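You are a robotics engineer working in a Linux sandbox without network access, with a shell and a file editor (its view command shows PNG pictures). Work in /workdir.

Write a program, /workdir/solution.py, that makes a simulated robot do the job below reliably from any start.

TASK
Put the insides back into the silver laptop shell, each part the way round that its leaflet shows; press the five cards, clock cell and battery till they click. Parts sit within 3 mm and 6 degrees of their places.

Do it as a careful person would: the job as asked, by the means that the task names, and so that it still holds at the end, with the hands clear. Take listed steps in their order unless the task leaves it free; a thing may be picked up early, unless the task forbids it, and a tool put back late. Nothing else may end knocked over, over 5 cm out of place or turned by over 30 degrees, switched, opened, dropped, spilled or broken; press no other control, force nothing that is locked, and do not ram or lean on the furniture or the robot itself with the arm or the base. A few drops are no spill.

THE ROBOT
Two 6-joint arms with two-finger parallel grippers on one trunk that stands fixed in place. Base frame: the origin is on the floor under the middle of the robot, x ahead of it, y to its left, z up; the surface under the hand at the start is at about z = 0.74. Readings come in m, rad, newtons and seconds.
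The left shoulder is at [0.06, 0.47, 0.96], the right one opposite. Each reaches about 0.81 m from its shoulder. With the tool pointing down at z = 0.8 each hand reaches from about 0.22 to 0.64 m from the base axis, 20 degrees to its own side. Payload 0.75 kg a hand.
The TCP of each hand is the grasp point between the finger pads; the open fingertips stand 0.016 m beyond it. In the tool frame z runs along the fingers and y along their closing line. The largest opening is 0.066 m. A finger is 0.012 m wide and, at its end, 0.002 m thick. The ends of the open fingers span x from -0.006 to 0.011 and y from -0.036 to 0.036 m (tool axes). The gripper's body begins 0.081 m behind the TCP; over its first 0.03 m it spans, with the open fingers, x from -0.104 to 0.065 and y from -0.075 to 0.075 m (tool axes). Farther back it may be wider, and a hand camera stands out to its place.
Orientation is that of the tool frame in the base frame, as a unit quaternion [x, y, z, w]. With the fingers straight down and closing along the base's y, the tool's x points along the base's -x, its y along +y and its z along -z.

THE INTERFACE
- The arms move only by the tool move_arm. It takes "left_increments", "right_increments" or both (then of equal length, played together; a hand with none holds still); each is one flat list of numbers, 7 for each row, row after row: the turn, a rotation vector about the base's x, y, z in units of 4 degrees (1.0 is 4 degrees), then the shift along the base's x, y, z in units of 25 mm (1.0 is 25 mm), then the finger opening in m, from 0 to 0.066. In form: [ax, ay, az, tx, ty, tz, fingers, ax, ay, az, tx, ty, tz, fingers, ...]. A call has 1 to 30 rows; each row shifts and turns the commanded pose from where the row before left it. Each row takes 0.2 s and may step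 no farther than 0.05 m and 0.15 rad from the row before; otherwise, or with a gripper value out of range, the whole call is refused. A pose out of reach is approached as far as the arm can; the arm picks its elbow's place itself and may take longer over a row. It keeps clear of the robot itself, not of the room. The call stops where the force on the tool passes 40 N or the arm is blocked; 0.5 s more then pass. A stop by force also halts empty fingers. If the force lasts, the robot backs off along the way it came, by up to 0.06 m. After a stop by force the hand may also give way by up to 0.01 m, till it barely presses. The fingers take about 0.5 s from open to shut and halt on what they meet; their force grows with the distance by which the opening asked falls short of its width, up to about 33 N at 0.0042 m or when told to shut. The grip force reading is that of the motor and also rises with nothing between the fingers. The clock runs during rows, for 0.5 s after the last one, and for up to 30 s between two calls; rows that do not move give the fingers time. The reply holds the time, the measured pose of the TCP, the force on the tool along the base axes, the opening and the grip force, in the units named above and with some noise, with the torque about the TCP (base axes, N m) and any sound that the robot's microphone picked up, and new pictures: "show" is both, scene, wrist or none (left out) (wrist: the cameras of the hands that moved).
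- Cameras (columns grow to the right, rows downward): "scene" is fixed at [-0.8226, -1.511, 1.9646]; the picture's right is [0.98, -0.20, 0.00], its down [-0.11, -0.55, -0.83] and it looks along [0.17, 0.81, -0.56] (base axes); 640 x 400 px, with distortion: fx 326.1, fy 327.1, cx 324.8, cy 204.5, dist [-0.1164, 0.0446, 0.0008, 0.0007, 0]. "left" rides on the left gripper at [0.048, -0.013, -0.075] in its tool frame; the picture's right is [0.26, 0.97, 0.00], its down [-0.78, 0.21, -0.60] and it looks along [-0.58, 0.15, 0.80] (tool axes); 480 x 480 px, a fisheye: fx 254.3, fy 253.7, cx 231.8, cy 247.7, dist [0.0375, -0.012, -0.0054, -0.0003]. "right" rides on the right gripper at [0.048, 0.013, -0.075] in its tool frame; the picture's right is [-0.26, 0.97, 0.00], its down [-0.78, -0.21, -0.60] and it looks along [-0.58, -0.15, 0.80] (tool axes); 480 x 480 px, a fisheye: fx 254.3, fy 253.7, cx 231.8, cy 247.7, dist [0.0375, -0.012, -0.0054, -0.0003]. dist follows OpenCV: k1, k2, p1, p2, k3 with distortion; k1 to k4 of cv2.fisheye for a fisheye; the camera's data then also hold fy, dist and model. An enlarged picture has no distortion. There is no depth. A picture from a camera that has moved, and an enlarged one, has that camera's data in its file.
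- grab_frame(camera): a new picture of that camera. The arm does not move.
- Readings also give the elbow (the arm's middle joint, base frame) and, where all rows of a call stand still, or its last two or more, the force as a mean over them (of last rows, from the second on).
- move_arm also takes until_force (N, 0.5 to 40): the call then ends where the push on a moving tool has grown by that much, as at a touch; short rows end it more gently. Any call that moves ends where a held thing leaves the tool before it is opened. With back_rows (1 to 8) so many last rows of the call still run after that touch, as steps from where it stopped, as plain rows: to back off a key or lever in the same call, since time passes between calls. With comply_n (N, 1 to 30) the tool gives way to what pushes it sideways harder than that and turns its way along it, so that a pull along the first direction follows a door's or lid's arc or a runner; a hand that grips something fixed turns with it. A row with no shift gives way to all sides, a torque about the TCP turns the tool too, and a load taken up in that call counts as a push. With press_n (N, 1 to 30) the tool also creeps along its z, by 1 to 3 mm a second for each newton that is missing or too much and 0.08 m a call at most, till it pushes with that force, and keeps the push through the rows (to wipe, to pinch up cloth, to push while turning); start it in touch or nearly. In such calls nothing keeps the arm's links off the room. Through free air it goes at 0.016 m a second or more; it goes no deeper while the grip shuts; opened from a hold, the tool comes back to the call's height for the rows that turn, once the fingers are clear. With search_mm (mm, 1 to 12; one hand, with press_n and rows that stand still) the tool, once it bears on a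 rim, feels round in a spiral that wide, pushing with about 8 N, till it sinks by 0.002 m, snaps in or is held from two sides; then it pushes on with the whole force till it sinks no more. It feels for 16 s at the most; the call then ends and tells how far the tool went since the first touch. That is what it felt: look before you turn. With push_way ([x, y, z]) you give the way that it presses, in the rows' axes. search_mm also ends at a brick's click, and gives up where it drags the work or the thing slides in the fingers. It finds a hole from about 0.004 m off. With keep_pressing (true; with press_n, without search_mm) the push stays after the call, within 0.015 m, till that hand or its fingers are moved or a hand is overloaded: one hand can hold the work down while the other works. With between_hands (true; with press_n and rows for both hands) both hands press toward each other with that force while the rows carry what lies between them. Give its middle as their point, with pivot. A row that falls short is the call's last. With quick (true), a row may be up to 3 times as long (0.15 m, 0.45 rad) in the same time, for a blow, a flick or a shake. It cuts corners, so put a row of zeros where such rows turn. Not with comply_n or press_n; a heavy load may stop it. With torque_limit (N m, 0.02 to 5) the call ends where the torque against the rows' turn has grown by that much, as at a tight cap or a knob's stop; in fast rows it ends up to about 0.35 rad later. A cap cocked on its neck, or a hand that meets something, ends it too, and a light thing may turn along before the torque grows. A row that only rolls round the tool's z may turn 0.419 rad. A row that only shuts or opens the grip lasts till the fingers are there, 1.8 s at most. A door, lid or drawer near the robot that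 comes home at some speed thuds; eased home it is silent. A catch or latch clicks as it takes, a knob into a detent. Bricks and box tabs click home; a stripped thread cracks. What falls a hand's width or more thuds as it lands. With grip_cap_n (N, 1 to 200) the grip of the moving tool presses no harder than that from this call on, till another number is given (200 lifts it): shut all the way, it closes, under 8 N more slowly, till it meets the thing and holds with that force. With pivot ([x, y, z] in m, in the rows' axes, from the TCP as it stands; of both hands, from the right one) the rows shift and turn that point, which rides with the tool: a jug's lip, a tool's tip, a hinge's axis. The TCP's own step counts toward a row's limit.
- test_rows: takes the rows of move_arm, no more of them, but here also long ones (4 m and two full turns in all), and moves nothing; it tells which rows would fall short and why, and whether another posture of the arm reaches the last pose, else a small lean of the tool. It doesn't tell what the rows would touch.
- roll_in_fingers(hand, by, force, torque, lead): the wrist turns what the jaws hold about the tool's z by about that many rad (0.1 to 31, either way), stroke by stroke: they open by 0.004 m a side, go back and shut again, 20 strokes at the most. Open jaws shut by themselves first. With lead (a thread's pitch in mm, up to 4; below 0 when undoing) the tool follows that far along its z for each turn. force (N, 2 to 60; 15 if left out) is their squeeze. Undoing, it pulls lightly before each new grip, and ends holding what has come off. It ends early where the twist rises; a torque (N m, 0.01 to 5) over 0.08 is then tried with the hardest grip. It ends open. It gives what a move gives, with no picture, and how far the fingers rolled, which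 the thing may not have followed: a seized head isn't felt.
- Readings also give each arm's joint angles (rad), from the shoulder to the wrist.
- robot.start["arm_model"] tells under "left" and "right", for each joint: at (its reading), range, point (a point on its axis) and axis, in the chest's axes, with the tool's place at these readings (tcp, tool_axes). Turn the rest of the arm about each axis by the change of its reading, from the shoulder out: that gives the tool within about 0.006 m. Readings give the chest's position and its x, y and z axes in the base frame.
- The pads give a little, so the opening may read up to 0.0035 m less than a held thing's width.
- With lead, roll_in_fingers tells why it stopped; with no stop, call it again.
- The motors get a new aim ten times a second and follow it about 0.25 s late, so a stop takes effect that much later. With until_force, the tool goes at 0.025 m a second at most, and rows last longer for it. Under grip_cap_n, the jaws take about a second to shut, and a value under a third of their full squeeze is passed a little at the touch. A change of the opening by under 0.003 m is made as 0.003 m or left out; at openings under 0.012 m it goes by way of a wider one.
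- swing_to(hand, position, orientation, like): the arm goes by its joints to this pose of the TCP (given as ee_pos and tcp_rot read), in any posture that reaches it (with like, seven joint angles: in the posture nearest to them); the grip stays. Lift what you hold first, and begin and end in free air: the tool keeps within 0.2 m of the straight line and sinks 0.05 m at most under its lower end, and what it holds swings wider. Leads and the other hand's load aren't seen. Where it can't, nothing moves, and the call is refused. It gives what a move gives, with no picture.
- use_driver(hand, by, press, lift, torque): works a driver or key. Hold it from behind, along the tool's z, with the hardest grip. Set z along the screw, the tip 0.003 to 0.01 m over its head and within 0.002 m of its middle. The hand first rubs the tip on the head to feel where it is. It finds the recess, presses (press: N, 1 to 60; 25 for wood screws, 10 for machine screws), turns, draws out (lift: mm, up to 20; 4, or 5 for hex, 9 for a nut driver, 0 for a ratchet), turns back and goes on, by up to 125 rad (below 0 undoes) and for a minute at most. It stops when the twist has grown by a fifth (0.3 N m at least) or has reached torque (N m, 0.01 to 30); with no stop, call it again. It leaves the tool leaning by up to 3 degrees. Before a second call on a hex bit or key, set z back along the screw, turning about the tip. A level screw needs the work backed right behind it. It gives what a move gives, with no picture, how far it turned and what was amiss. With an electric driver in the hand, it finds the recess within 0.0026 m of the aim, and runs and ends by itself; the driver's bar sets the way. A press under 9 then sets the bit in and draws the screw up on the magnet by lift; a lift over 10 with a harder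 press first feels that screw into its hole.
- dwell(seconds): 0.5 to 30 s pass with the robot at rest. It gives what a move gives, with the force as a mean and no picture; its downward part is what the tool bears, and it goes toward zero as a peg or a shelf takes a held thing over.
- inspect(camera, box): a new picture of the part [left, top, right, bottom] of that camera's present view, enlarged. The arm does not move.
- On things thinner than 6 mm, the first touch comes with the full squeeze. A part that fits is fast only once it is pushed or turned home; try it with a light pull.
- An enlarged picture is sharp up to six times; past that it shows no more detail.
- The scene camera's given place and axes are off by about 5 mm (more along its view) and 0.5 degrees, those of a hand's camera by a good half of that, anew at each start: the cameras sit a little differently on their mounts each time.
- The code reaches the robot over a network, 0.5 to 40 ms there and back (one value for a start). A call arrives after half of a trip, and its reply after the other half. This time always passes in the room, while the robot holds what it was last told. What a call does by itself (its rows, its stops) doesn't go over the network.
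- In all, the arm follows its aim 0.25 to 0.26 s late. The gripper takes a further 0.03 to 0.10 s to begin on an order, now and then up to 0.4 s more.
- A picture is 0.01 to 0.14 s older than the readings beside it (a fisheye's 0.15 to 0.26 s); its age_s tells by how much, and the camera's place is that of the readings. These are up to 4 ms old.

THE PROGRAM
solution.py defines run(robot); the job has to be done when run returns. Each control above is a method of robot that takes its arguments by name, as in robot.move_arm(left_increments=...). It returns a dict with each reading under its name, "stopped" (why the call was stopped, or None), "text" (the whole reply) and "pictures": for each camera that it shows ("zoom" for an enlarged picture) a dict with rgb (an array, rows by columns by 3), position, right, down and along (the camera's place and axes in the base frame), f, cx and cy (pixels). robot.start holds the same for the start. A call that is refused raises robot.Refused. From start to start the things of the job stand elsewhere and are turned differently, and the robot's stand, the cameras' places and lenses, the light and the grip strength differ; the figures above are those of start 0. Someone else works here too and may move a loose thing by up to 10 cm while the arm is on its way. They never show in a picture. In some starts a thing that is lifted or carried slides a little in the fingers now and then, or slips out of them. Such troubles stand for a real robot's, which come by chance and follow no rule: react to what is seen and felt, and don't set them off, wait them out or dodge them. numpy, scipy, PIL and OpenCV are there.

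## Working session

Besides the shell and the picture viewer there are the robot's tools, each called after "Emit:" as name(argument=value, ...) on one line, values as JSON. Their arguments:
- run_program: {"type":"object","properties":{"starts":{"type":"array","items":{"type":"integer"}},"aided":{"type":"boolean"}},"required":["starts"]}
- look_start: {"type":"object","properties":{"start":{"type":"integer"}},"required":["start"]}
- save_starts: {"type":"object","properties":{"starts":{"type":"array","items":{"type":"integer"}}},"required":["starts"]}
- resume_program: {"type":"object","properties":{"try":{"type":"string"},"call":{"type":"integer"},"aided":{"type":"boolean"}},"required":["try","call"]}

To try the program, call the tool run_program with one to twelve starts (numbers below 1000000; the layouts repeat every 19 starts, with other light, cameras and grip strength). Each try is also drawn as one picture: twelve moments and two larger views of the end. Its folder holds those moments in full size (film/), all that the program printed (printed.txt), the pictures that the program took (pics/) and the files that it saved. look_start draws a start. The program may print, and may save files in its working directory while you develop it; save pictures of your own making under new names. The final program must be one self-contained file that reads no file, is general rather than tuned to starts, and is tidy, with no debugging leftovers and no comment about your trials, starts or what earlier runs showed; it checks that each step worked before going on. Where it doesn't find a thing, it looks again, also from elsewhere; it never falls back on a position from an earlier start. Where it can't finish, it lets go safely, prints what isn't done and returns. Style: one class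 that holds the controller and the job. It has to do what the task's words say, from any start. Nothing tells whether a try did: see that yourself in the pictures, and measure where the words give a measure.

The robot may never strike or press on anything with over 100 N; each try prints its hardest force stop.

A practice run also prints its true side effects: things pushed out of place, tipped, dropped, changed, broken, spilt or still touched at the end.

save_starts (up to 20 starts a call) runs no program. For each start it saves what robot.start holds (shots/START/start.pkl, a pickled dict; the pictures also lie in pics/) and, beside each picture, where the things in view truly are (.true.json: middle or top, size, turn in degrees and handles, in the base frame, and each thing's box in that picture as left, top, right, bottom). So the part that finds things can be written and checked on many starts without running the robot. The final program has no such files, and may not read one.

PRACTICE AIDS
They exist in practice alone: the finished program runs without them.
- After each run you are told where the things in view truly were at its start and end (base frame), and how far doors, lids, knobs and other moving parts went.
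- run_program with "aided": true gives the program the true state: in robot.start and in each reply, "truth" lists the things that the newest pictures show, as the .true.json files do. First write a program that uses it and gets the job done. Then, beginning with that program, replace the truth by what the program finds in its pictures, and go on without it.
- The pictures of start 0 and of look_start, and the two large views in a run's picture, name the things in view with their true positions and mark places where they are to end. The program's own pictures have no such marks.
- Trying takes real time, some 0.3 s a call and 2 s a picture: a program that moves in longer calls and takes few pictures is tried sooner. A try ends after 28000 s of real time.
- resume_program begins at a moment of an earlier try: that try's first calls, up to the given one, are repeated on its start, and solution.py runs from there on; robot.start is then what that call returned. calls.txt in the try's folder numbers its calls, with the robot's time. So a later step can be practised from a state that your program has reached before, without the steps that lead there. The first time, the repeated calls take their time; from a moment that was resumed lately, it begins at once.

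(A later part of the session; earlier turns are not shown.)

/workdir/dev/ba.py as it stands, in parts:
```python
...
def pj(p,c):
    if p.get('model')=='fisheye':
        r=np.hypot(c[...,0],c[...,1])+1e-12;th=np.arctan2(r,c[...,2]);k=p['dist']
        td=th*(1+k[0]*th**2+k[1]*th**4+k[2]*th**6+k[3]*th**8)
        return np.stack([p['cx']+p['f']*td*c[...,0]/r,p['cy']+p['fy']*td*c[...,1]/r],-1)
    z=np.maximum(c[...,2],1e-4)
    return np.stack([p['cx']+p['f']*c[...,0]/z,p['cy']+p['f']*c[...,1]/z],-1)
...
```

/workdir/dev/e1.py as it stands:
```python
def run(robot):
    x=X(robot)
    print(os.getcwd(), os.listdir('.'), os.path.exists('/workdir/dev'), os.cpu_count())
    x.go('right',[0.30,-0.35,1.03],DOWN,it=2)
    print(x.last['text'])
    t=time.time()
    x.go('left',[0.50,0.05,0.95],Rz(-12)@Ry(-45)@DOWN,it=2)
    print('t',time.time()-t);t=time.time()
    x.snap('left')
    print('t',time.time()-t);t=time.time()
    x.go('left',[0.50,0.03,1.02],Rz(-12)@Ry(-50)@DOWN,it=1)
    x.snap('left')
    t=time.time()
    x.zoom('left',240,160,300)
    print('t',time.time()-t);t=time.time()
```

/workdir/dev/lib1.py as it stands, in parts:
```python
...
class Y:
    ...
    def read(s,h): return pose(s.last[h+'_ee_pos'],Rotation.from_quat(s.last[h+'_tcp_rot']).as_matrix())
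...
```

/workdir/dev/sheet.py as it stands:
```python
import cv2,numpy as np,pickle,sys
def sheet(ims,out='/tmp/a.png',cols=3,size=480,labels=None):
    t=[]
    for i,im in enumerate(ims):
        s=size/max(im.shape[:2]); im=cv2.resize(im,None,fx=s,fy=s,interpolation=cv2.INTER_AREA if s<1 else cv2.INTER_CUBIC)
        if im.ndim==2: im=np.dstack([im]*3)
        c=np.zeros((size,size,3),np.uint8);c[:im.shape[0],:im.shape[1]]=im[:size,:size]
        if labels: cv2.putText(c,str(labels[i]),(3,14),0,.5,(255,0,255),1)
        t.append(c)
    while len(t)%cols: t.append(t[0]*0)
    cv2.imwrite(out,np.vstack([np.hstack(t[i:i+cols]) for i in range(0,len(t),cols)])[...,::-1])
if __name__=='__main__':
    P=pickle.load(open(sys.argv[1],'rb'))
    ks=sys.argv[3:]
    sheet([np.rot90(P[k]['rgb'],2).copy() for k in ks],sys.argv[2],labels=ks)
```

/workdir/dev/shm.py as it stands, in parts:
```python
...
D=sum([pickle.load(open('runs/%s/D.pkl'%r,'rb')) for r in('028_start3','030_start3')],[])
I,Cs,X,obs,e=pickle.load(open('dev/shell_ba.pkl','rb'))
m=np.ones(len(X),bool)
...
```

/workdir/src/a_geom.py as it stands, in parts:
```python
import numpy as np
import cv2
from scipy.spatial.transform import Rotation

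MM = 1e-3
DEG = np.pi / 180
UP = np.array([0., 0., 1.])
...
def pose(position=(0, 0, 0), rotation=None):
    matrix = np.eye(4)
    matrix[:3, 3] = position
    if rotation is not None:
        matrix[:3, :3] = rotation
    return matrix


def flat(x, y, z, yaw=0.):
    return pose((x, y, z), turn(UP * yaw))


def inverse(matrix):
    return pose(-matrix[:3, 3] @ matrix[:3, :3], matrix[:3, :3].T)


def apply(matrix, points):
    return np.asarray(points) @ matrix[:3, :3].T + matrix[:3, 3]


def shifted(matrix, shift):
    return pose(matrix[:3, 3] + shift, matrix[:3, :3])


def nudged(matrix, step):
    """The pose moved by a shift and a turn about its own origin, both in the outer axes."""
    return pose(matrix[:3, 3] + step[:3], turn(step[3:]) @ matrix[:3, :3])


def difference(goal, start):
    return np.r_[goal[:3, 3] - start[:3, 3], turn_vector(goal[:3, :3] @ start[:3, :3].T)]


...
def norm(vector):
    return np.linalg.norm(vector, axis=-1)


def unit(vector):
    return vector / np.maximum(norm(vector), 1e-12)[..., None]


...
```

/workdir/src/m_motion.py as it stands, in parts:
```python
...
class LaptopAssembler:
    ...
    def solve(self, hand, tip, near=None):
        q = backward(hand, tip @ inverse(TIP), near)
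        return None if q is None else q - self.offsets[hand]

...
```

View /tmp/a.png

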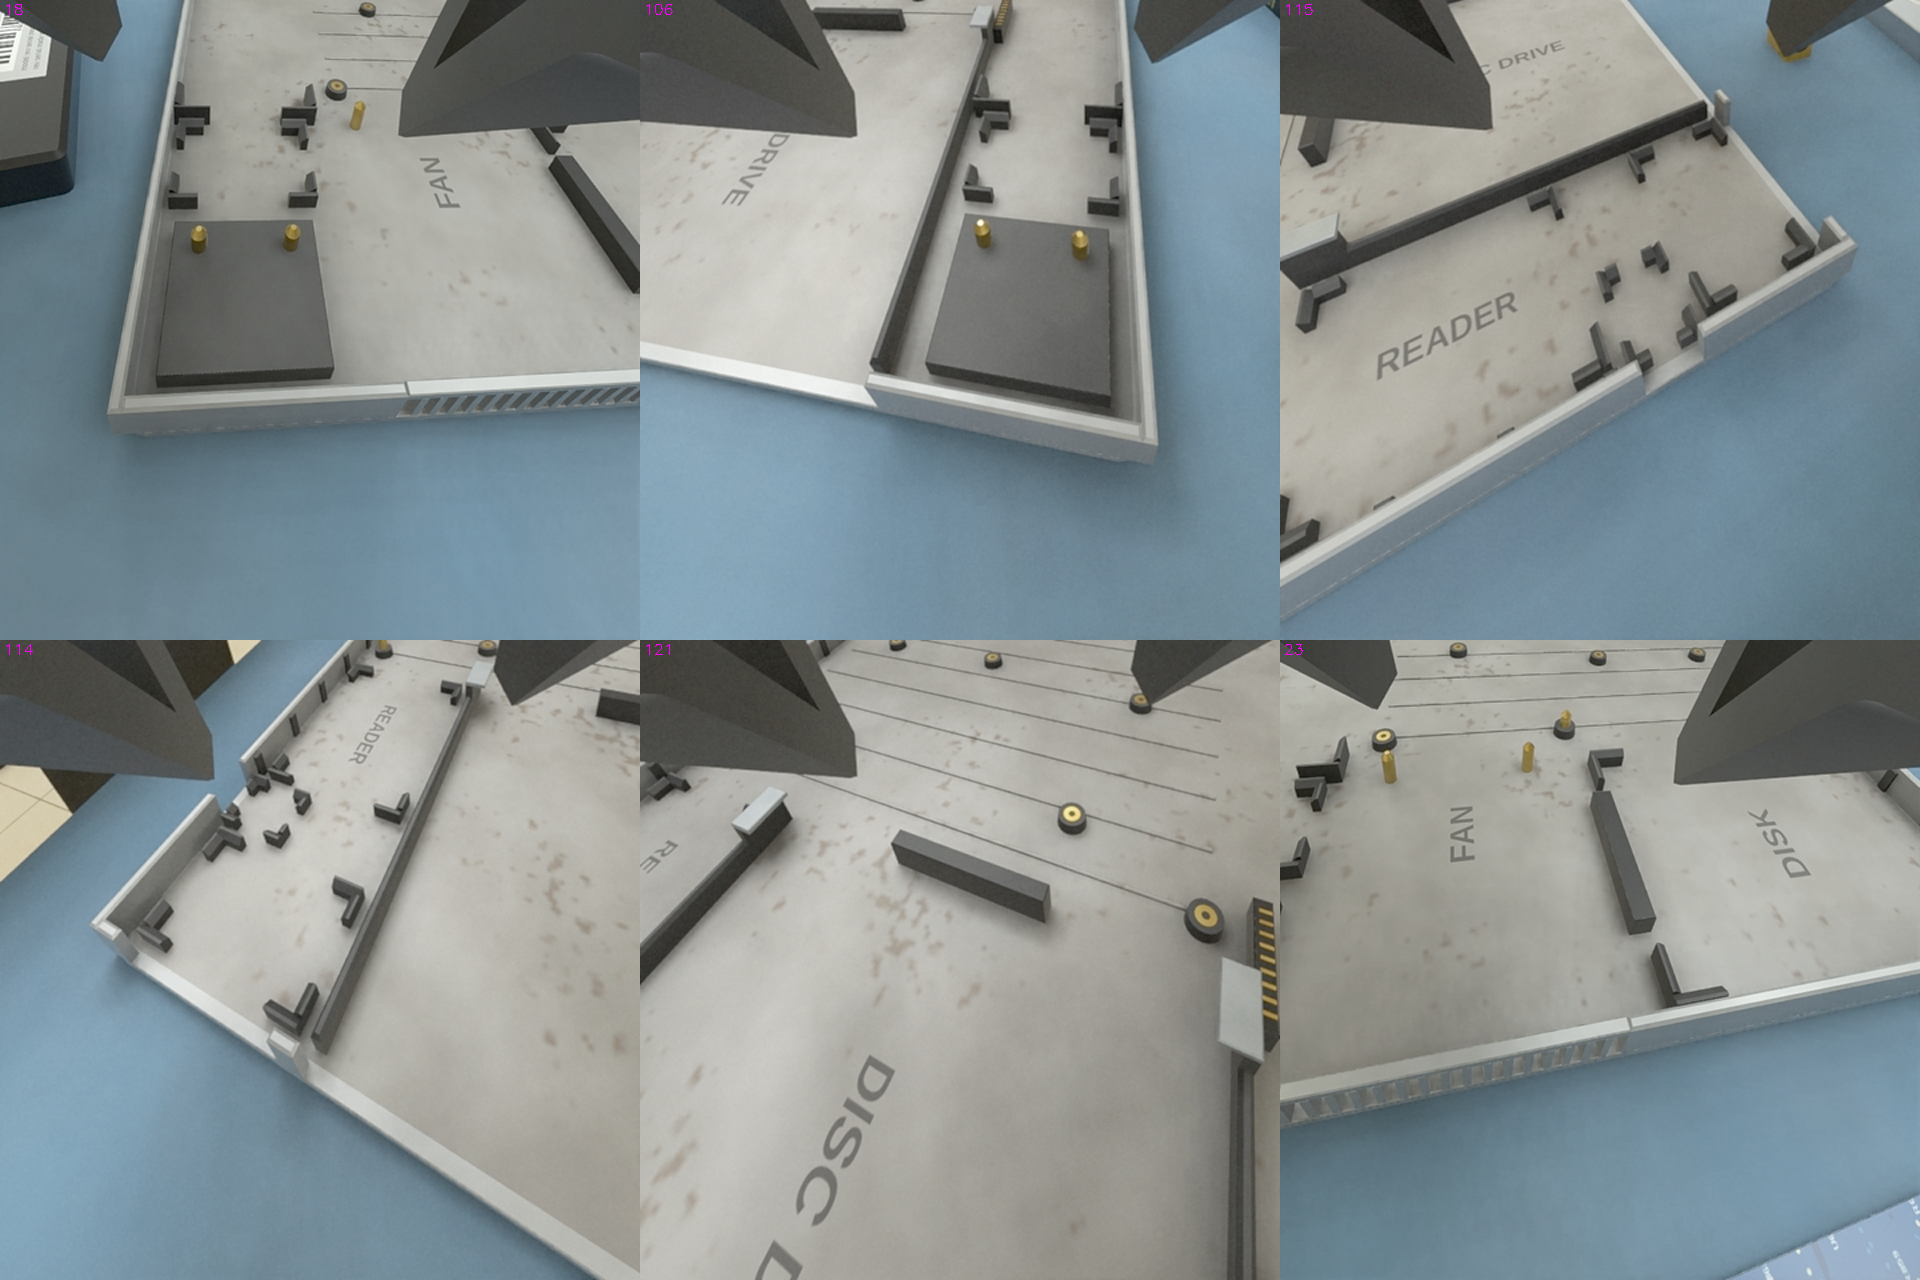

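```bash
cd /workdir; cat > src/b_models.py <<'E'
# What the things look like: upright prisms, in mm, each in its own frame with z = 0 at its underside.
COLOURS = {
    'black': (44, 44, 42), 'grey': (105, 105, 102), 'silver': (150, 148, 140), 'metal': (150, 152, 150),
    'steel': (115, 128, 135), 'white': (215, 215, 208), 'cream': (200, 195, 165), 'gold': (185, 140, 45),
    'yellow': (205, 160, 30), 'copper': (170, 95, 50), 'green': (30, 100, 50), 'red': (135, 35, 35),
    'blue': (30, 70, 135), 'pink': (205, 125, 135), 'rose': (190, 70, 100), 'mat': (70, 120, 155)}


def prism(points, low, high, colour):
    return [SimpleNamespace(outline=np.array(points, float) * MM, low=low * MM, high=high * MM, colour=colour)]


def box(x, y, length, width, low, high, colour, radius=0):
    angles = (np.arange(4)[:, None] + ([.1, .5, .9] if radius else [.5])).ravel() * np.pi / 2
    rays = np.c_[np.cos(angles), np.sin(angles)]
    return prism((x, y) + np.sign(rays) * (length / 2 - radius, width / 2 - radius) + rays * radius, low, high, colour)


def oval(x, y, length, width, low, high, colour):
    angles = np.arange(24) * np.pi / 12
    return prism(np.c_[x + np.cos(angles) * length / 2, y + np.sin(angles) * width / 2], low, high, colour)


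def disc(x, y, diameter, low, high, colour):
    return oval(x, y, diameter, diameter, low, high, colour)


def bar(start, end, width, low, high, colour):
    along = unit(np.subtract(end, start, dtype=float)) * width / 2
    across = np.array([-along[1], along[0]])
    return prism([start - across, end - across, end + across, start + across], low, high, colour)


def pocket(x, y, length, width, arm, thick, low, high, colour):
    """Four corner brackets round an opening."""
    return join(box(x + i * (length + thick - arm) / 2, y + j * (width + thick) / 2, arm + thick, thick, low, high, colour)
                + box(x + i * (length + thick) / 2, y + j * (width - arm) / 2, thick, arm, low, high, colour)
                for i in SIDES for j in SIDES)


def join(groups):
    return [solid for group in groups for solid in group]


SIDES = (-1, 1)
SHAPES = {
    'shell': (
        box(0, 0, 370, 245, 0, 2, 'silver')
        + box(0, 121.5, 370, 2, 2, 16, 'metal') + box(-184, 0, 2, 245, 2, 16, 'metal')
        + box(-27.5, -121.5, 315, 2, 2, 16, 'metal') + box(165, -121.5, 40, 2, 2, 16, 'metal')
        + box(184, 94.5, 2, 56, 2, 16, 'metal')
        + join(disc(x, y, 8, 2, 6, 'black') + disc(x, y, 5, 6, 6, 'gold') for x, y in (
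            (-89, 59), (-30.4, 31.7), (43, 59), (27, 21.5), (-40.7, -36), (27, -67.4), (-40.7, -89.2), (-89, -111.3)))
        + join(disc(x, y, 8, 2, 6, 'black') + disc(x, y, 3.5, 6, 10, 'gold') for x, y in ((-89, -8.6), (43, -111.2)))
        + join(disc(x, y, 3.6, 2, 13, 'gold') for x, y in ((-106.1, 55), (-106.1, 8.7)))
        + join(box(i * 163, 97.3, 36, 40, 2, 8, 'black') + pocket(i * 123, 97.5, 25.6, 39.6, 7, 2.2, 2, 8, 'black')
               + join(disc(i * 153, 97.3 + j * 12, 3.6, 8, 13, 'gold') for j in SIDES) for i in SIDES)
        + pocket(0, 95.6, 206, 46, 11, 2.2, 2, 10, 'black') + box(52, 70.5, 24, 4, 2, 10, 'black')
        + pocket(-144.7, -66.4, 72, 102, 11, 2.2, 2, 8, 'black') + box(-144.5, -12.5, 40, 6, 2, 10, 'black')
        + pocket(92.8, -93.3, 61.6, 43.6, 7, 2.2, 2, 6.5, 'black')
        + pocket(165.3, -93.6, 27.6, 43.6, 7, 2.2, 2, 6.5, 'black')
        + pocket(137.6, -109.2, 13.6, 17.6, 4, 2.2, 2, 7, 'black')
        + join(box(120, 1.3 + j * 65.5, 124, 3, 2, 9, 'black') + box(65, 1.3 + j * 65.5, 14, 3, 9, 17, 'black')
               + box(65, 1.3 + j * 63.5, 14, 7, 17, 18.5, 'metal') for j in SIDES)
        + box(54.5, 1.3, 5, 44, 2, 10, 'black')),
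    'board': (
        box(0, 0, 145, 183, 0, 2, 'blue') + box(0, 0, 26, 26, 2, 16, 'metal')
        + join(disc(x, y, 9.5, 2, 2, 'copper') + disc(x, y, 4.5, 2, 2, 'black') for x, y in ((-66, 17), (66, -85.5)))
        + box(-35.5, 58, 43, 43, 2, 6, 'rose')
        + box(7, 58, 17, 37, 2, 5, 'black') + pocket(7, 58, 23, 43, 4, 1.5, 2, 8, 'cream')
        + join(box(50.5, y, 25, 63, 2, 5, 'black') + pocket(50.5, y, 31, 69, 4, 1.5, 2, 8, 'cream') for y in (47.5, -41.5))
        + box(-41.5, -17, 25, 22, 2, 5, 'black') + pocket(-41.5, -17, 31, 28, 4, 1.5, 2, 8, 'cream')
        + box(-41.5, -63.5, 21, 17, 2, 5, 'black') + pocket(-41.5, -63.5, 27, 23, 4, 1.5, 2, 8, 'cream')
        + disc(2.5, -63.5, 26, 2, 4, 'black')
        + join(box(x, y, 7, 7, 2, 6, 'grey') for x, y in ((-66, 64), (-66, 51.5), (-66, 39.5), (-48, 17.5)))),
    'chip': (
        box(0, 0, 35, 35, 0, 2, 'green') + box(0, 0, 12.5, 11, 2, 3, 'grey') + box(-1, 14, 16, 5, 2, 2, 'black')
        + box(-4, -15.2, 3, 3, 2, 2, 'white') + prism([(-17, 17), (-17, 13), (-13, 17)], 2, 2, 'gold')),
    'memory': (
        box(0, 0, 30, 68, 0, 1.4, 'green') + box(-13.3, 0, 3, 63, 1.4, 1.4, 'gold')
        + join(box(3, j * y, 14, 12, 1.4, 3, 'black') for y in (8.1, 24.3) for j in SIDES) + box(4, 0, 9.3, 35, 3, 3, 'white')),
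    'storage': (
        box(0, 0, 22, 42, 0, 1.4, 'black') + box(-9.3, 0, 3, 37, 1.4, 1.4, 'gold')
        + box(2, 0, 14, 36, 1.4, 3, 'black') + box(2, 0, 10.3, 33.5, 3, 3, 'white')),
    'modem': (
        box(0, 0, 26, 22, 0, 1.4, 'red') + box(-11.3, 0, 3, 17, 1.4, 1.4, 'gold')
        + box(2, 0, 18, 16, 1.4, 3, 'black') + box(2, 0, 14.3, 13.2, 3, 3, 'white')),
    'radio': (
        box(0, 0, 30, 27, 0, 1.4, 'green') + box(-13.3, 0, 3, 22, 1.4, 1.4, 'gold') + box(2, 0, 22, 21, 1.4, 3, 'metal')),
    'cell': disc(0, 0, 20, 0, 3.2, 'metal'),
    'blower': (
        box(0, 0, 60, 60, 0, 10, 'black', 4) + disc(-2, 0, 17, 10, 10, 'white') + box(-27, 0, 5, 50, 10, 10, 'yellow')),
    'reader': (
        box(0, 0, 60, 42, 0, 1.6, 'green') + box(0, -4, 54, 33, 1.6, 8, 'metal') + box(12, 17, 22, 5, 1.6, 5, 'cream')
        + join(box(x, -4, 5, 14, 8, 8, 'black') for x in (-16, 0, 16))),
    'port': (
        box(0, 0, 26, 42, 0, 1.6, 'green') + box(-9, 0, 4, 16, 1.6, 5, 'cream')
        + join(box(5, j * 10, 15, 14, 1.6, 8, 'metal') for j in SIDES)),
    'jack': box(0, 0, 12, 16, 0, 15, 'yellow') + box(0, -5, 9, 4, 15, 15, 'black'),
    'speaker': box(0, 0, 24, 38, 0, 12, 'black', 3) + oval(0, 0, 9.5, 19.5, 12, 12, 'metal'),
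    'hinge': (
        box(0, 0, 34, 38, 0, 2, 'metal', 3) + join(disc(-10, j * 12, 5, 2, 2, 'black') for j in SIDES)
        + box(11, 0, 6, 12, 2, 52, 'steel')),
    'caddy': (
        box(0, 0, 70, 100, 0, 9.5, 'black') + box(0, -2.2, 68, 95, 9.5, 9.5, 'metal') + box(0, 48, 36, 3.5, 9.5, 9.5, 'gold')
        + disc(0, 31, 16, 9.5, 9.5, 'black') + disc(0, 31, 13, 9.5, 9.5, 'metal') + box(0, -12, 56, 58, 9.5, 9.5, 'white')),
    'drive': (
        box(-1.5, 0, 126, 126, 0, 13, 'steel') + box(63, 0, 3, 128, 0, 13.5, 'black')
        + box(-1.5, 0, 62, 46, 13, 13, 'white')),
    'battery': (
        box(0, 0, 204, 44, 0, 18, 'black', 3) + box(-25, 6, 100, 28, 18, 18, 'white') + box(50, -19, 24, 5, 18, 18, 'yellow')),
    'pipe': (
        box(-61, -1, 18, 61, 0, 10, 'copper') + box(58, 0, 27, 28, 8, 10, 'copper') + box(58, 0, 14, 68, 10, 11.5, 'grey')
        + join(bar(start, end, 8, 11, 15, 'copper') for start, end in (
            ((-62, -32), (-62, 22)), ((-62, 22), (-51, 28)), ((-51, 28), (1, 28)), ((1, 28), (11, 22)),
            ((11, 22), (26, 5)), ((26, 5), (35, 0)), ((35, 0), (72, 0))))),
}
E
cat > src/c_vision.py <<'E'
# Seeing. A view is an undistorted picture with its camera's pose; its fourth channel tells what is not hidden.

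def project(view, points):
    local = apply(inverse(view.camera), points)
    return local[..., :2] / np.maximum(local[..., 2:], 1e-4) * view.focal + view.centre


def sample(image, pixels):
    pixels = np.clip(pixels, -9, 9999).astype(np.float32)
    return cv2.remap(image, pixels[..., 0], pixels[..., 1], cv2.INTER_LINEAR)


def tones(rgb):
    return np.log(np.asarray(rgb, np.float32) + 14)


def level(solid, z):
    return np.c_[solid.outline, np.full(len(solid.outline), z)]


def corners(solids):
    return np.vstack([level(solid, z) for solid in solids for z in (solid.low, solid.high)])


def make_view(picture, camera):
    image = np.dstack([tones(picture['rgb']), np.ones(picture['rgb'].shape[:2], np.float32)])
    return SimpleNamespace(image=image, camera=camera, focal=picture['f'], centre=np.array([picture['cx'], picture['cy']]))


def hide(view, bodies):
    """The view with convex bodies, given by their corners, marked as hiding what lies behind them."""
    mask = np.ones(view.image.shape[:2], np.uint8)
    for body in bodies:
        outline = np.clip(project(view, body), -2e4, 2e4).astype(np.int32)
        cv2.fillConvexPoly(mask, cv2.convexHull(outline), 0)
    image = view.image.copy()
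    image[..., 3] *= mask
    return SimpleNamespace(**{**vars(view), 'image': image})


def cast(eye, points):
    """Where the rays from the eye through the points meet the plane z = 0."""
    return eye[:2] + (points[..., :2] - eye[:2]) * eye[2] / np.maximum(eye[2] - points[..., 2:], 1e-3)


def paint(solids, eye, origin, size, step):
    """The face seen at each cell of the plane z = 0: 2 i + 1 on top of solid i, 2 i + 2 on its side, else 0."""
    faces = np.zeros(np.ceil(size[::-1] / step).astype(int) + 1, np.int16)
    levels = sorted({z for solid in solids for z in (solid.low, solid.high)})

    def fill(points, face):
        outline = np.rint((cast(eye, points) - origin) / step * 8).astype(np.int32)
        cv2.fillConvexPoly(faces, cv2.convexHull(outline), face, shift=3)

    for below, above in zip(levels[:1] + levels, levels):
        for index, solid in enumerate(solids):
            if solid.low <= below < above <= solid.high:
                fill(np.vstack([level(solid, below), level(solid, above)]), 2 * index + 2)
        for index, solid in enumerate(solids):
            if solid.high == above:
                fill(level(solid, above), 2 * index + 1)
    return faces


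def edges(solids):
    """Start, end and solid of all level edges, and whether each is an upper one."""
    rings = [(index, level(solid, z), z == solid.high) for index, solid in enumerate(solids) for z in dict.fromkeys((solid.high, solid.low))]
    return (np.vstack([ring for _, ring, _ in rings]), np.vstack([np.roll(ring, -1, 0) for _, ring, _ in rings]),
            np.concatenate([[index] * len(ring) for index, ring, _ in rings]),
            np.concatenate([[upper] * len(ring) for _, ring, upper in rings]))


PROFILE = 4


def match_edges(solids, place, view, step, reach):
    """For points on the visible edges: how well the picture agrees at each shift across the edge, in steps."""
    start, end, owner, upper = edges(solids)
    length = norm(end - start)
    ends = np.cumsum(length)
    at = np.arange(step, ends[-1], np.clip(ends[-1] / 1200, 2 * step, 7 * step))
    edge = np.searchsorted(ends, at)
    share = 1 - (ends[edge] - at) / length[edge]
    points = start[edge] + (end - start)[edge] * share[:, None]
    normals = np.cross(unit(end - start), UP)[edge]
    eye = apply(inverse(place), view.camera[:3, 3])
    keep = sample(view.image[..., 3], project(view, apply(place, points))[None])[0] > .99
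    keep &= (upper[edge] | (((eye - points) * normals).sum(1) > 0)) & (norm(eye - points) < 2.5 * (eye[2] - points[:, 2]))
    if keep.sum() < 8:
        return None
    edge, share, points, normals = edge[keep], share[keep], points[keep], normals[keep]
    spots = cast(eye, points)
    origin = spots.min(0) - (PROFILE + 3) * step
    faces = paint(solids, eye, origin, np.ptp(spots, axis=0) + (2 * PROFILE + 6) * step, step / 3)
    fine = np.arange(-3 * PROFILE - 3, 3 * PROFILE + 4)
    cells = np.rint((spots - origin)[:, None] * 3 / step + fine[:, None] * normals[:, None, :2]).astype(int)
    faces = faces[cells[..., 1], cells[..., 0]]
    keep = (faces[:, 3 * PROFILE + 1] - 1) // 2 == owner[edge]
    if keep.sum() < 8:
        return None
    edge, share, points, normals, spots, faces = (values[keep] for values in (edge, share, points, normals, spots, faces))

    pixel = np.median(norm(eye - points)) / view.focal
    image = cv2.GaussianBlur(view.image, (0, 0), max(.5, .7 * step / pixel))
    shifts = np.arange(-reach - PROFILE, reach + PROFILE + 1)
    line = np.c_[spots, np.zeros(len(spots))][:, None] + shifts[:, None] * normals[:, None] * step
    real = np.mean([sample(image, project(view, apply(place, line + np.cross(normals, UP)[:, None] * step * side)))
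                    for side in (-1, 0, 1)], 0)
    palette = tones([(0, 0, 0)] + [np.multiply(COLOURS[solid.colour], shade) for solid in solids for shade in (1, .6)])
    drawn = palette[faces]
    tops = faces[:, 3:-3:3] % 2 == 1
    drawn += np.median((real[:, reach:-reach, :3] - drawn[:, 3:-3:3])[tops], 0) if tops.any() else 0
    drawn[faces == 0] = np.broadcast_to(real[:, -3:, :3].mean(1)[:, None], drawn.shape)[faces == 0]
    drawn = gaussian_filter1d(drawn, 2.6, axis=1)[:, 3:-3:3]

    taper = np.hanning(2 * PROFILE + 2)[1:-1]
    expected = np.diff(drawn, axis=1)
    found = sliding_window_view(np.diff(real[..., :3], axis=1), 2 * PROFILE, axis=1)
    contrast = np.einsum('ntc,ntc,t->n', expected, expected, taper)[:, None]
    energy = np.einsum('nkct,nkct,t->nk', found, found, taper)
    scores = np.einsum('ntc,nkct,t->nk', expected, found, taper) / np.sqrt((contrast + 1e-6) * (energy + .03 * contrast + 4e-4))
    clear = sliding_window_view(real[..., 3], 2 * PROFILE + 1, axis=1)[..., 1:-1].min(2) > .95
    keep = clear[:, reach] & (contrast[:, 0] > .012)
    depth = eye[2] - points[:, 2:]
    pull = (normals + UP * ((points - eye) * normals).sum(1)[:, None] / depth) * eye[2] / depth / step
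    return SimpleNamespace(scores=(scores * clear)[keep], rows=np.c_[pull, np.cross(points, pull)][keep], owner=owner[edge][keep],
                           edge=edge[keep], share=share[keep], points=points[keep]) if keep.sum() >= 8 else None


def pick_peaks(scores, expected, spread):
    """The best shift near the expected one in each row of scores, and its score."""
    reach, rows = scores.shape[1] // 2, np.arange(len(scores))
    before, middle, after = scores[:, :-2], scores[:, 1:-1], scores[:, 2:]
    shifts = np.arange(1 - reach, reach) + np.clip((after - before) / np.maximum(4 * middle - 2 * before - 2 * after, 1e-6), -.5, .5)
    peaks = np.where((middle >= before) & (middle > after), np.maximum(middle, 0), 0)
    best = np.argmax(peaks ** 3 / (1 + ((shifts - expected[:, None]) / spread) ** 2), 1)
    return shifts[rows, best], peaks[rows, best]


def fit(solids, guess, views, doubt, error=4 * MM):
    """Fits a shape's pose to its edges in the views. `doubt` is the guess's spread along and about its own axes."""
    finest = max(.2 * MM, 1.1 * min(norm(view.camera[:3, 3] - guess[:3, 3]) if False else abs(apply(inverse(guess), view.camera[:3, 3])[2]) * 1.15 / view.focal for view in views))
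    count = int(np.log(max(error / 5 / finest, 1)) / np.log(2.2) + .9)
    place, prior = guess, np.diag(1 / np.square(doubt))
    for step in [*np.geomspace(max(error / 5, finest), finest, count + 1), finest]:
        matches = [match for view in views for match in [match_edges(solids, place, view, step, 6)] if match]
        if not matches:
            return SimpleNamespace(pose=guess, quality=0, count=0, information=np.zeros((6, 6)))
        scores, rows, owner = (np.concatenate([getattr(match, key) for match in matches]) for key in ('scores', 'rows', 'owner'))
        back, change = difference(inverse(place) @ guess, np.eye(4)), np.zeros(6)
        for spread in (5, 4, 3, 2, 1.5, 1, .8, .8):
            shifts, peaks = pick_peaks(scores, rows @ change, spread)
            weights = np.clip(2 * peaks - .7, 0, 1) / (1 + ((shifts - rows @ change) / spread) ** 2) ** 2
            information = rows.T * weights @ rows / (4 + len(rows) / 40)
            change = np.linalg.solve(information + prior, rows.T * weights @ shifts / (4 + len(rows) / 40) + prior @ back)
        place = place @ nudged(np.eye(4), change)
    agrees = (peaks > .55) & (np.abs(shifts - rows @ change) < 1.8)
    weights = 1 / np.sqrt(np.bincount(owner)[owner] + 4)
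    return SimpleNamespace(pose=place, quality=agrees @ weights / weights.sum(), count=agrees.sum(), information=information)
E
python3 - <<'E'
import re
s=open('/workdir/src/a_geom.py').read()
s=s.replace('''import numpy as np
import cv2
from scipy.spatial.transform import Rotation
''','''from types import SimpleNamespace

import cv2
import numpy as np
from numpy.lib.stride_tricks import sliding_window_view
from scipy.ndimage import gaussian_filter1d
from scipy.spatial.transform import Rotation
''')
open('/workdir/src/a_geom.py','w').write(s)
s=open('/workdir/src/c_vision.py').read()
s=s.replace("norm(view.camera[:3, 3] - guess[:3, 3]) if False else ","")
open('/workdir/src/c_vision.py','w').write(s)
E
cat > dev/fing.py <<'E'
import sys,pickle;sys.path.insert(0,'dev')
from sheet import *
D=sum([pickle.load(open('runs/%s/D.pkl'%r,'rb')) for r in('028_start3','030_start3')],[])
F=pickle.load(open('dev/fingers.pkl','rb'))
print(type(F),len(F),[type(x) for x in F[-1]] if isinstance(F[-1],tuple) else F[-1].keys())
E
python3 dev/fing.py
```

```text
<class 'list'> 14 [<class 'float'>, <class 'dict'>]
```

```bash
cd /workdir; cat > dev/fing.py <<'E'
import sys,pickle;sys.path.insert(0,'dev')
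from sheet import *
from ba import pj
exec(open('src/a_geom.py').read())
F=pickle.load(open('dev/fingers.pkl','rb'))[-5:]
s=pickle.load(open('shots/0/start.pkl','rb'));p=s['pictures']['left']
E=inverse(pose(s['left_ee_pos'],Rotation.from_quat(s['left_tcp_rot']).as_matrix())@pose([0,0,.016]))@pose(p['position'],np.array([p['right'],p['down'],p['along']]).T)
print(E.round(4))
ims=[]
for g,p in [F[0],F[2],F[3]]:
    im=cv2.resize((255*(p['rgb']/255)**.5).astype(np.uint8),None,fx=1.5,fy=1.5,interpolation=cv2.INTER_CUBIC)
    print(g)
    g=g if g<1 else g*1e-3
    for sd in(-1,1):
        for x0,k in((-6,0),(6,np.tan(25*DEG))):
            for y0,m in((0,0),(2,np.tan(18*DEG))):
                d=np.arange(0,80,10.);P=np.c_[x0+k*d,sd*(g*500+y0+m*d),-d]*1e-3
                uv=pj(p,apply(inverse(E),P))*1.5
                cv2.polylines(im,[uv.astype(np.int32)],False,(255,0,0) if x0>0 else (0,255,0))
                for u in uv: cv2.circle(im,tuple(u.astype(int)),2,(255,255,0))
    ims.append(im)
sheet(ims,cols=3,size=660)
E
python3 dev/fing.py
```

```text
[[ 0.2563 -0.7757 -0.5767  0.0483]
 [ 0.9666  0.2064  0.152  -0.0139]
 [ 0.0011 -0.5965  0.8027 -0.0907]
 [ 0.      0.      0.      1.    ]]
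0.066
0.0251
0.0079
```

View /tmp/a.png

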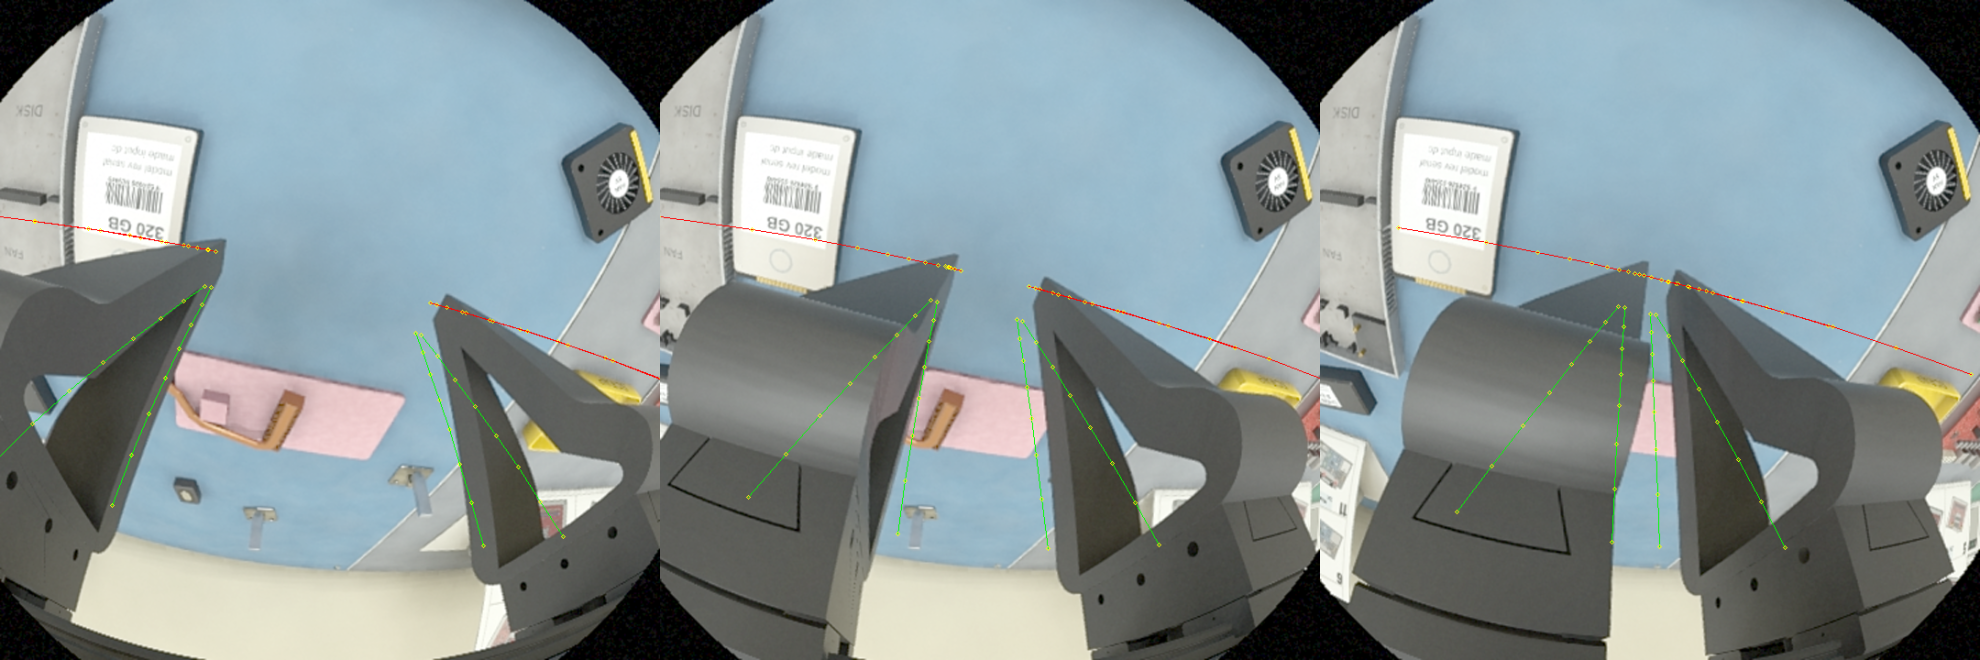

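```bash
cd /workdir; cat > dev/fing.py <<'E'
import sys,pickle;sys.path.insert(0,'dev')
from sheet import *
from ba import pj
from scipy.optimize import least_squares
exec(open('src/a_geom.py').read())
F=pickle.load(open('dev/fingers.pkl','rb'))[-5:]
s=pickle.load(open('shots/0/start.pkl','rb'));p=s['pictures']['left']
E=inverse(pose(s['left_ee_pos'],Rotation.from_quat(s['left_tcp_rot']).as_matrix())@pose([0,0,.016]))@pose(p['position'],np.array([p['right'],p['down'],p['along']]).T)
p=F[0][1]
O=[((6,-33,0),(163,175)),((6,33,0),(325,214)),((6,-12.55,0),(216,185)),((6,12.55,0),(281,201)),((6,-4,0),(238.5,191)),((6,4,0),(258,197))]
r=least_squares(lambda d:np.ravel([pj(p,apply(inverse(shifted(E,d*1e-3)),np.array(P)*1e-3))-u for P,u in O]),np.zeros(3));print(r.x,r.fun.round(1));E=shifted(E,r.x*1e-3)
V=np.array([(6,0,0),(-6,0,0),(6,2,0),(-6,2,0),(-13,0,-80),(-13,25,-80),(28,0,-62),(28,17,-62),(31,0,-80),(31,25,-80)],float)
ims=[]
for g,p in [F[0],F[2],F[3]]:
    im=cv2.resize((255*(p['rgb']/255)**.5).astype(np.uint8),None,fx=1.5,fy=1.5,interpolation=cv2.INTER_CUBIC)
    for sd in(-1,1):
        P=(V+[0,g*500,0])*[1,sd,1]*1e-3
        c=apply(inverse(E),P);h=P[cv2.convexHull((c[:,:2]/c[:,2:]).astype(np.float32),returnPoints=False)[:,0]]
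        L=np.vstack([np.linspace(a,b,30) for a,b in zip(h,np.roll(h,-1,0))])
        uv=pj(p,apply(inverse(E),L))*1.5
        cv2.polylines(im,[uv.astype(np.int32)],True,(255,0,0))
    ims.append(im)
sheet(ims,cols=3,size=600)
E
python3 dev/fing.py
```

```text
[-5.28650357 -2.40808718  2.54225766] [-0.2 -0.9  0.1  0.5  0.4  0.7 -1.3  0.6  0.1  0.   0.8 -0.9]
```

View /tmp/a.png

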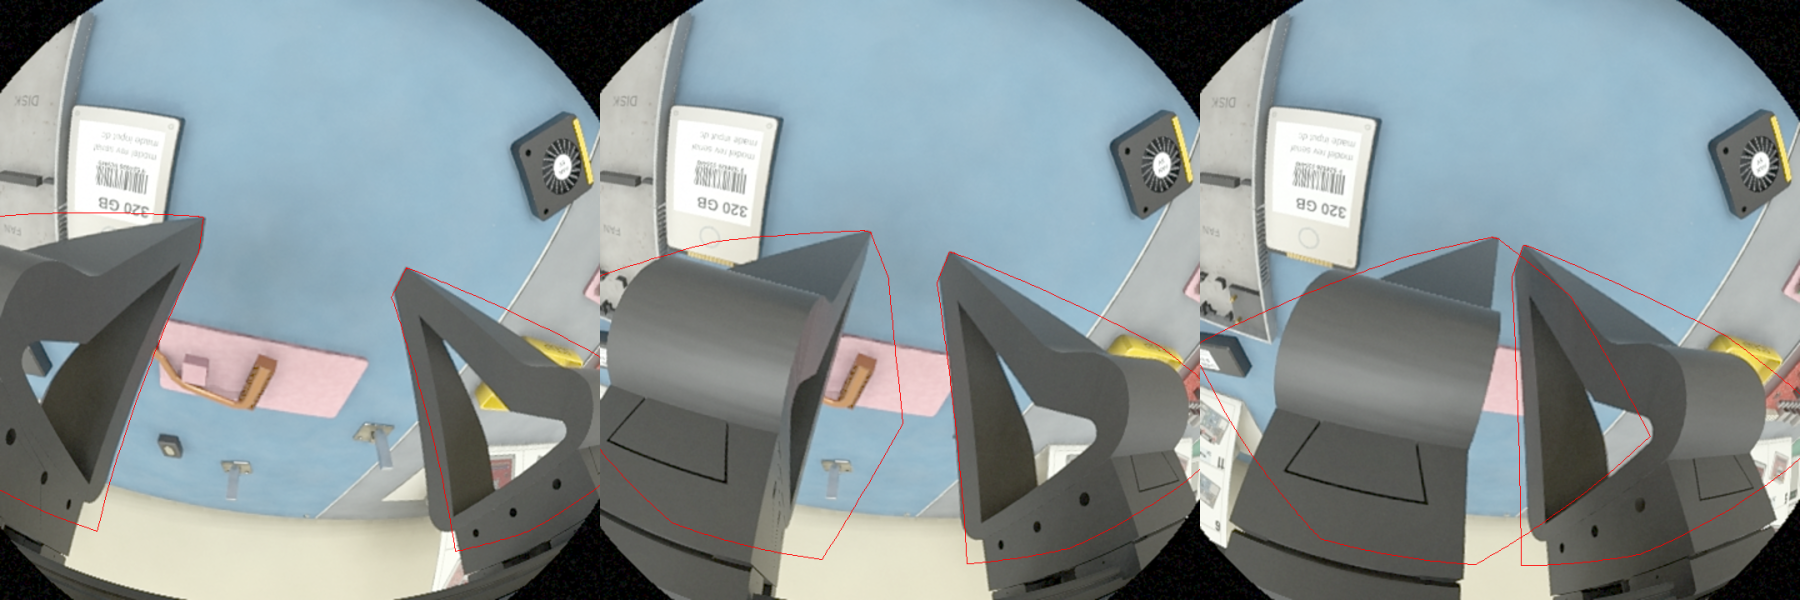

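```bash
cd /workdir; cat >> src/b_models.py <<'E'
FINGER = MM * np.array([(6, 0, 0), (-6, 0, 0), (6, 2, 0), (-6, 2, 0), (-13, 0, -80), (-13, 25, -80),
                        (26, 2.5, -62), (26, 17, -62), (30, 2.5, -80), (30, 25, -80)])


def fingers(tip, gap, margin=0.):
    """The corners of both fingers."""
    grown = (FINGER[:, None] + margin * np.array([(1, 1, 1), (1, -1, 1), (-1, -1, 1), (-1, 1, 1)])).reshape(-1, 3)
    return [apply(tip, (grown + (0, gap / 2, 0)) * (1, side, 1)) for side in SIDES]
E
cat > dev/vis.py <<'E'
import sys,pickle,ast,time,glob;sys.path.insert(0,'/workdir/dev')
from sheet import sheet
for f in('a_geom','b_models','c_vision'): exec(open('/workdir/src/%s.py'%f).read())
np.set_printoptions(precision=2,suppress=True,linewidth=200)
def loadD(): return sum([pickle.load(open('/workdir/runs/%s/D.pkl'%r,'rb')) for r in('028_start3','030_start3')],[])
def rgb_of(view): return np.clip(np.exp(view.image[...,:3])-14,0,255)
def overlay(view,items,zoom=1.,gamma=.7,crop=False):
    im=(255*(rgb_of(view)/255)**gamma*(.6+.4*view.image[...,3:])).astype(np.uint8);off=np.zeros(2)
    if crop:
        uv=project(view,apply(items[0][1],corners(items[0][0])));c=(uv.max(0)+uv.min(0))/2;w=min(np.ptp(uv,axis=0).max()*.6,240);off=np.clip(c-w,0,480-2*w).astype(int);im=im[off[1]:off[1]+int(2*w),off[0]:off[0]+int(2*w)];zoom*=480/len(im)
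    im=cv2.resize(im,None,fx=zoom,fy=zoom,interpolation=cv2.INTER_CUBIC)
    for solids,P in items:
        step=max(.2*MM,1.26*abs(apply(inverse(P),view.camera[:3,3])[2])/view.focal);m=match_edges(solids,P,view,step,6)
        if not m: continue
        s,p=pick_peaks(m.scores,np.zeros(len(m.scores)),1.);ok=(p>.55)&(abs(s)<1.8)
        for u,o in zip((project(view,apply(P,m.points))-off+.5)*zoom-.5,ok): cv2.circle(im,tuple(np.rint(u*8).astype(int)),7,(0,255,0) if o else (255,0,0),-1,cv2.LINE_AA,3)
    return im
class Source:
    def __init__(s,name):
        s.text=open('/workdir/src/b_models.py').read();t=ast.parse(s.text);d=[n for n in t.body if isinstance(n,ast.Assign) and getattr(n.targets[0],'id','')=='SHAPES'][0].value
        node=d.values[[k.value for k in d.keys].index(name)];s.spans=[];s.v=[]
        class T(ast.NodeTransformer):
            def visit_UnaryOp(_,n):
                return _.num(n,-n.operand.value) if isinstance(n.operand,ast.Constant) else _.generic_visit(n)
            def visit_Constant(_,n): return _.num(n,n.value) if not isinstance(n.value,str) else n
            def num(_,n,v):
                s.spans.append((n.lineno,n.col_offset,n.end_col_offset));s.v.append(v);return ast.parse('V[%d]'%(len(s.v)-1),mode='eval').body
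        s.code=compile(ast.fix_missing_locations(ast.Expression(T().visit(node))),'m','eval');s.v=np.array(s.v,float)
        s.ctx=[s.text.split('\n')[l-1][max(0,a-14):a]+'['+s.text.split('\n')[l-1][a:b]+']' for l,a,b in s.spans]
    def make(s,v): return eval(s.code,{**globals(),'V':v})
def refine(name,views,poses,shared=False,sigma=1.,pose_doubt=None,tie=None):
    """one linear step; poses per view (or shared); prints suggested numbers"""
    S=Source(name);solids=S.make(S.v);n=len(S.v)
    def pts(v):
        so=S.make(v);rings=[level(b,b.high if up else b.low) for a,b in zip(solids,so) for up in([True] if a.high==a.low else [True,False])]
        return np.vstack(rings),np.vstack([np.roll(r,-1,0) for r in rings])
    A0,B0=pts(S.v);dA=[];dB=[]
    for k in range(n):
        A,B=pts(S.v+np.eye(n)[k]*1e-3);dA.append((A-A0)*1e3);dB.append((B-B0)*1e3)
    dA=np.array(dA);dB=np.array(dB);R=[];Sc=[];st=[]
    for i,(v,P) in enumerate(zip(views,poses)):
        step=max(.2*MM,1.26*abs(apply(inverse(P),v.camera[:3,3])[2])/v.focal);m=match_edges(solids,P,v,step,10)
        if not m: continue
        J=np.einsum('knc,nc->nk',dA[:,m.edge]*(1-m.share[:,None])+dB[:,m.edge]*m.share[:,None],m.rows[:,:3])
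        Z=np.zeros((len(J),6*len(views)+6));Z[:,6*i:6*i+6]=m.rows;Z[:,-6:]=m.rows;R.append(np.c_[J,Z]);Sc.append(m.scores)
    R=np.vstack(R);Sc=np.vstack(Sc);pd=np.array(pose_doubt if pose_doubt is not None else [.004]*3+[.02]*3)
    W=np.diag(np.r_[np.ones(n)/sigma**2,np.tile(1/pd**2,len(views)),1/np.array([.005,.005,.0003,.003,.003,.05])**2]);x=np.zeros(R.shape[1])
    for sp in(8,6,4,3,2,2,1.5,1.5,1.2):
        s,p=pick_peaks(Sc,R@x,sp);w=np.clip(2*p-.7,0,1)/(1+((s-R@x)/sp)**2)**2/6
        H=R.T*w@R+W;x=np.linalg.solve(H,R.T*w@s)
    sd=np.sqrt(np.diag(np.linalg.inv(H)))[:n]
    return S,x[:n],sd,[P@nudged(np.eye(4),x[n+6*i:n+6*i+6]+x[-6:]) for i,P in enumerate(poses)]
def suggest(S,dx,sd):
    L=S.text.split('\n');ls=sorted({l for l,_,_ in S.spans})
    for (l,a,b),v,d,e in sorted(zip(S.spans,S.v,dx,sd),reverse=True):
        if abs(d)>.12: L[l-1]=L[l-1][:a]+'%g→%.1f%s'%(v,v+d,'?' if e>.4 else '')+L[l-1][b:]
    for l in ls: print(L[l-1].strip())
def colours(solids,views,poses):
    C={}
    for v,P in zip(views,poses):
        eye=apply(inverse(P),v.camera[:3,3]);c=cast(eye,corners(solids));o=c.min(0);st=max(np.ptp(c,axis=0).max()/500,.0002);f=paint(solids,eye,o,np.ptp(c,axis=0),st)
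        ok=cv2.erode(f,np.ones((3,3)))==cv2.dilate(f,np.ones((3,3)));g=np.dstack(np.meshgrid(np.arange(f.shape[1]),np.arange(f.shape[0]))+(0*f,))*st+np.r_[o,0]
        im=sample(v.image,project(v,apply(P,g)));ok&=im[...,3]>.99
        for k in np.unique(f[ok]):
            if k: C.setdefault((solids[(k-1)//2].colour,'top' if k%2 else 'side'),[]).append(np.median(np.exp(im[ok&(f==k)][:,:3])-14,0))
    for k,c in sorted(C.items()): print('  ',k,np.median(c,0).astype(int),np.percentile(np.mean(c,1),[5,95]).astype(int),end=';')
    print()
E
cat > dev/r_shell.py <<'E'
exec(open('dev/vis.py').read())
D=loadD();I,Cs,X,obs,e=pickle.load(open('dev/shell_ba.pkl','rb'))
views=[hide(make_view(D[i]['p'],C),fingers(D[i]['tip'],.066,.004)) for i,C in zip(I,Cs)]
for v,i in zip(views,I):
    v.image=hide(make_view(D[i]['p'],D[i]['C']),fingers(D[i]['tip'],.066,.005)).image
P=flat(.363,.001,.7403,-93*DEG);t=time.time()
r=fit(SHAPES['shell'],P,views[::3],[.01,.01,.002,.01,.01,.03],.005);print(time.time()-t,r.quality,r.count,difference(r.pose,P)*1e3)
S,dx,sd,Ps=refine('shell',views,[r.pose]*len(views),pose_doubt=[.0005]*3+[.003]*3)
suggest(S,dx,sd);so=S.make(S.v)
colours(so,views[::3],Ps[::3])
sheet([overlay(views[I.index(i)],[(so,Ps[I.index(i)])],4/3) for i in(18,106,115,114,121,23)],cols=3,size=640)
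E
time python3 dev/r_shell.py
```

```text
1.254399299621582 0.5312779333581421 2826 [-2.17 -0.72  0.52 -0.02 -1.86  9.8 ]
box(0→1.9, 0→-1.2?, 370→370.9, 245→245.6?, 0→-0.4?, 2, 'silver')
+ box(0, 121.5→122.5, 370, 2→2.4, 2→2.4, 16→13.8, 'metal') + box(-184→-186.2, 0, 2→2.2, 245, 2→2.3, 16→14.0, 'metal')
+ box(-27.5→-27.7?, -121.5→-122.9, 315, 2→2.4, 2→-0.4, 16→14.4, 'metal') + box(165→165.4?, -121.5→-122.8, 40, 2→2.3, 2, 16→14.6, 'metal')
+ box(184→185.6, 94.5→94.8?, 2→2.5, 56→56.2?, 2→1.2?, 16→14.8, 'metal')
+ join(disc(x, y, 8, 2→2.2, 6, 'black') + disc(x, y, 5→4.9, 6, 6→6.2, 'gold') for x, y in (
(-89→-89.2, 59→59.5), (-30.4, 31.7→32.1), (43→43.6, 59→59.5), (27→27.4, 21.5→22.0), (-40.7, -36→-35.8), (27→27.4, -67.4→-67.1), (-40.7, -89.2→-89.4), (-89→-89.2, -111.3→-111.7)))
+ join(disc(x, y, 8, 2→2.2, 6, 'black') + disc(x, y, 3.5→3.4?, 6→6.3?, 10→10.9?, 'gold') for x, y in ((-89→-89.2, -8.6→-8.4), (43→43.5, -111.2→-111.8)))
+ join(disc(x, y, 3.6→3.5, 2→2.2?, 13, 'gold') for x, y in ((-106.1→-106.4, 55→55.5), (-106.1→-106.4, 8.7→8.9)))
+ join(box(i * 163→164.8, 97.3→97.4, 36→37.4, 40→39.3, 2→2.3, 8, 'black') + pocket(i * 123→123.7, 97.5→97.0, 25.6, 39.6, 7→6.2, 2.2→2.1, 2→2.1, 8→7.7, 'black')
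+ join(disc(i * 153, 97.3→97.4 + j * 12→12.2, 3.6→3.1, 8, 13→13.6?, 'gold') for j in SIDES) for i in SIDES)
+ pocket(0, 95.6→95.9, 206→207.9, 46, 11→10.2, 2.2→2.1, 2→2.3, 10→10.3, 'black') + box(52→50.8, 70.5→70.9, 24→25.3?, 4→3.7, 2→2.2, 10, 'black')
+ pocket(-144.7→-144.9, -66.4→-67.1, 72, 102→102.3, 11→10.2, 2.2→2.4, 2→2.4, 8→8.1, 'black') + box(-144.5→-144.9, -12.5→-12.8, 40→40.2, 6→5.9, 2→2.3, 10→9.2, 'black')
+ pocket(92.8→93.2, -93.3→-93.4, 61.6→61.9, 43.6, 7→6.1, 2.2, 2→2.5, 6.5, 'black')
+ pocket(165.3→166.2, -93.6→-93.4, 27.6, 43.6, 7→6.3, 2.2, 2→2.4?, 6.5, 'black')
+ pocket(137.6→138.4, -109.2→-109.7, 13.6, 17.6, 4→3.2, 2.2→1.9, 2→2.2?, 7, 'black')
+ join(box(120→119.7, 1.3→1.8 + j * 65.5, 124→124.9?, 3→2.6, 2→2.4, 9, 'black') + box(65→64.2?, 1.3 + j * 65.5→65.2?, 14→13.8?, 3, 9→9.1?, 17, 'black')
+ box(65→63.9, 1.3→1.7 + j * 63.5→63.3, 14, 7, 17→15.9, 18.5→17.5, 'metal') for j in SIDES)
+ box(54.5→55.0, 1.3→1.8, 5→4.4, 44, 2→2.3, 10→11.9, 'black')),
   ('black', 'side') [19 18 17] [ 8 50];   ('black', 'top') [39 38 35] [23 70];   ('gold', 'side') [69 54 20] [17 70];   ('gold', 'top') [122  96  46] [ 55 190];   ('metal', 'side') [59 59 56] [42 95];   ('metal', 'top') [125 127 122] [ 71 156];   ('silver', 'top') [119 117 107] [106 151];
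real	0m5.234s
user	0m5.743s
sys	0m0.453s
```

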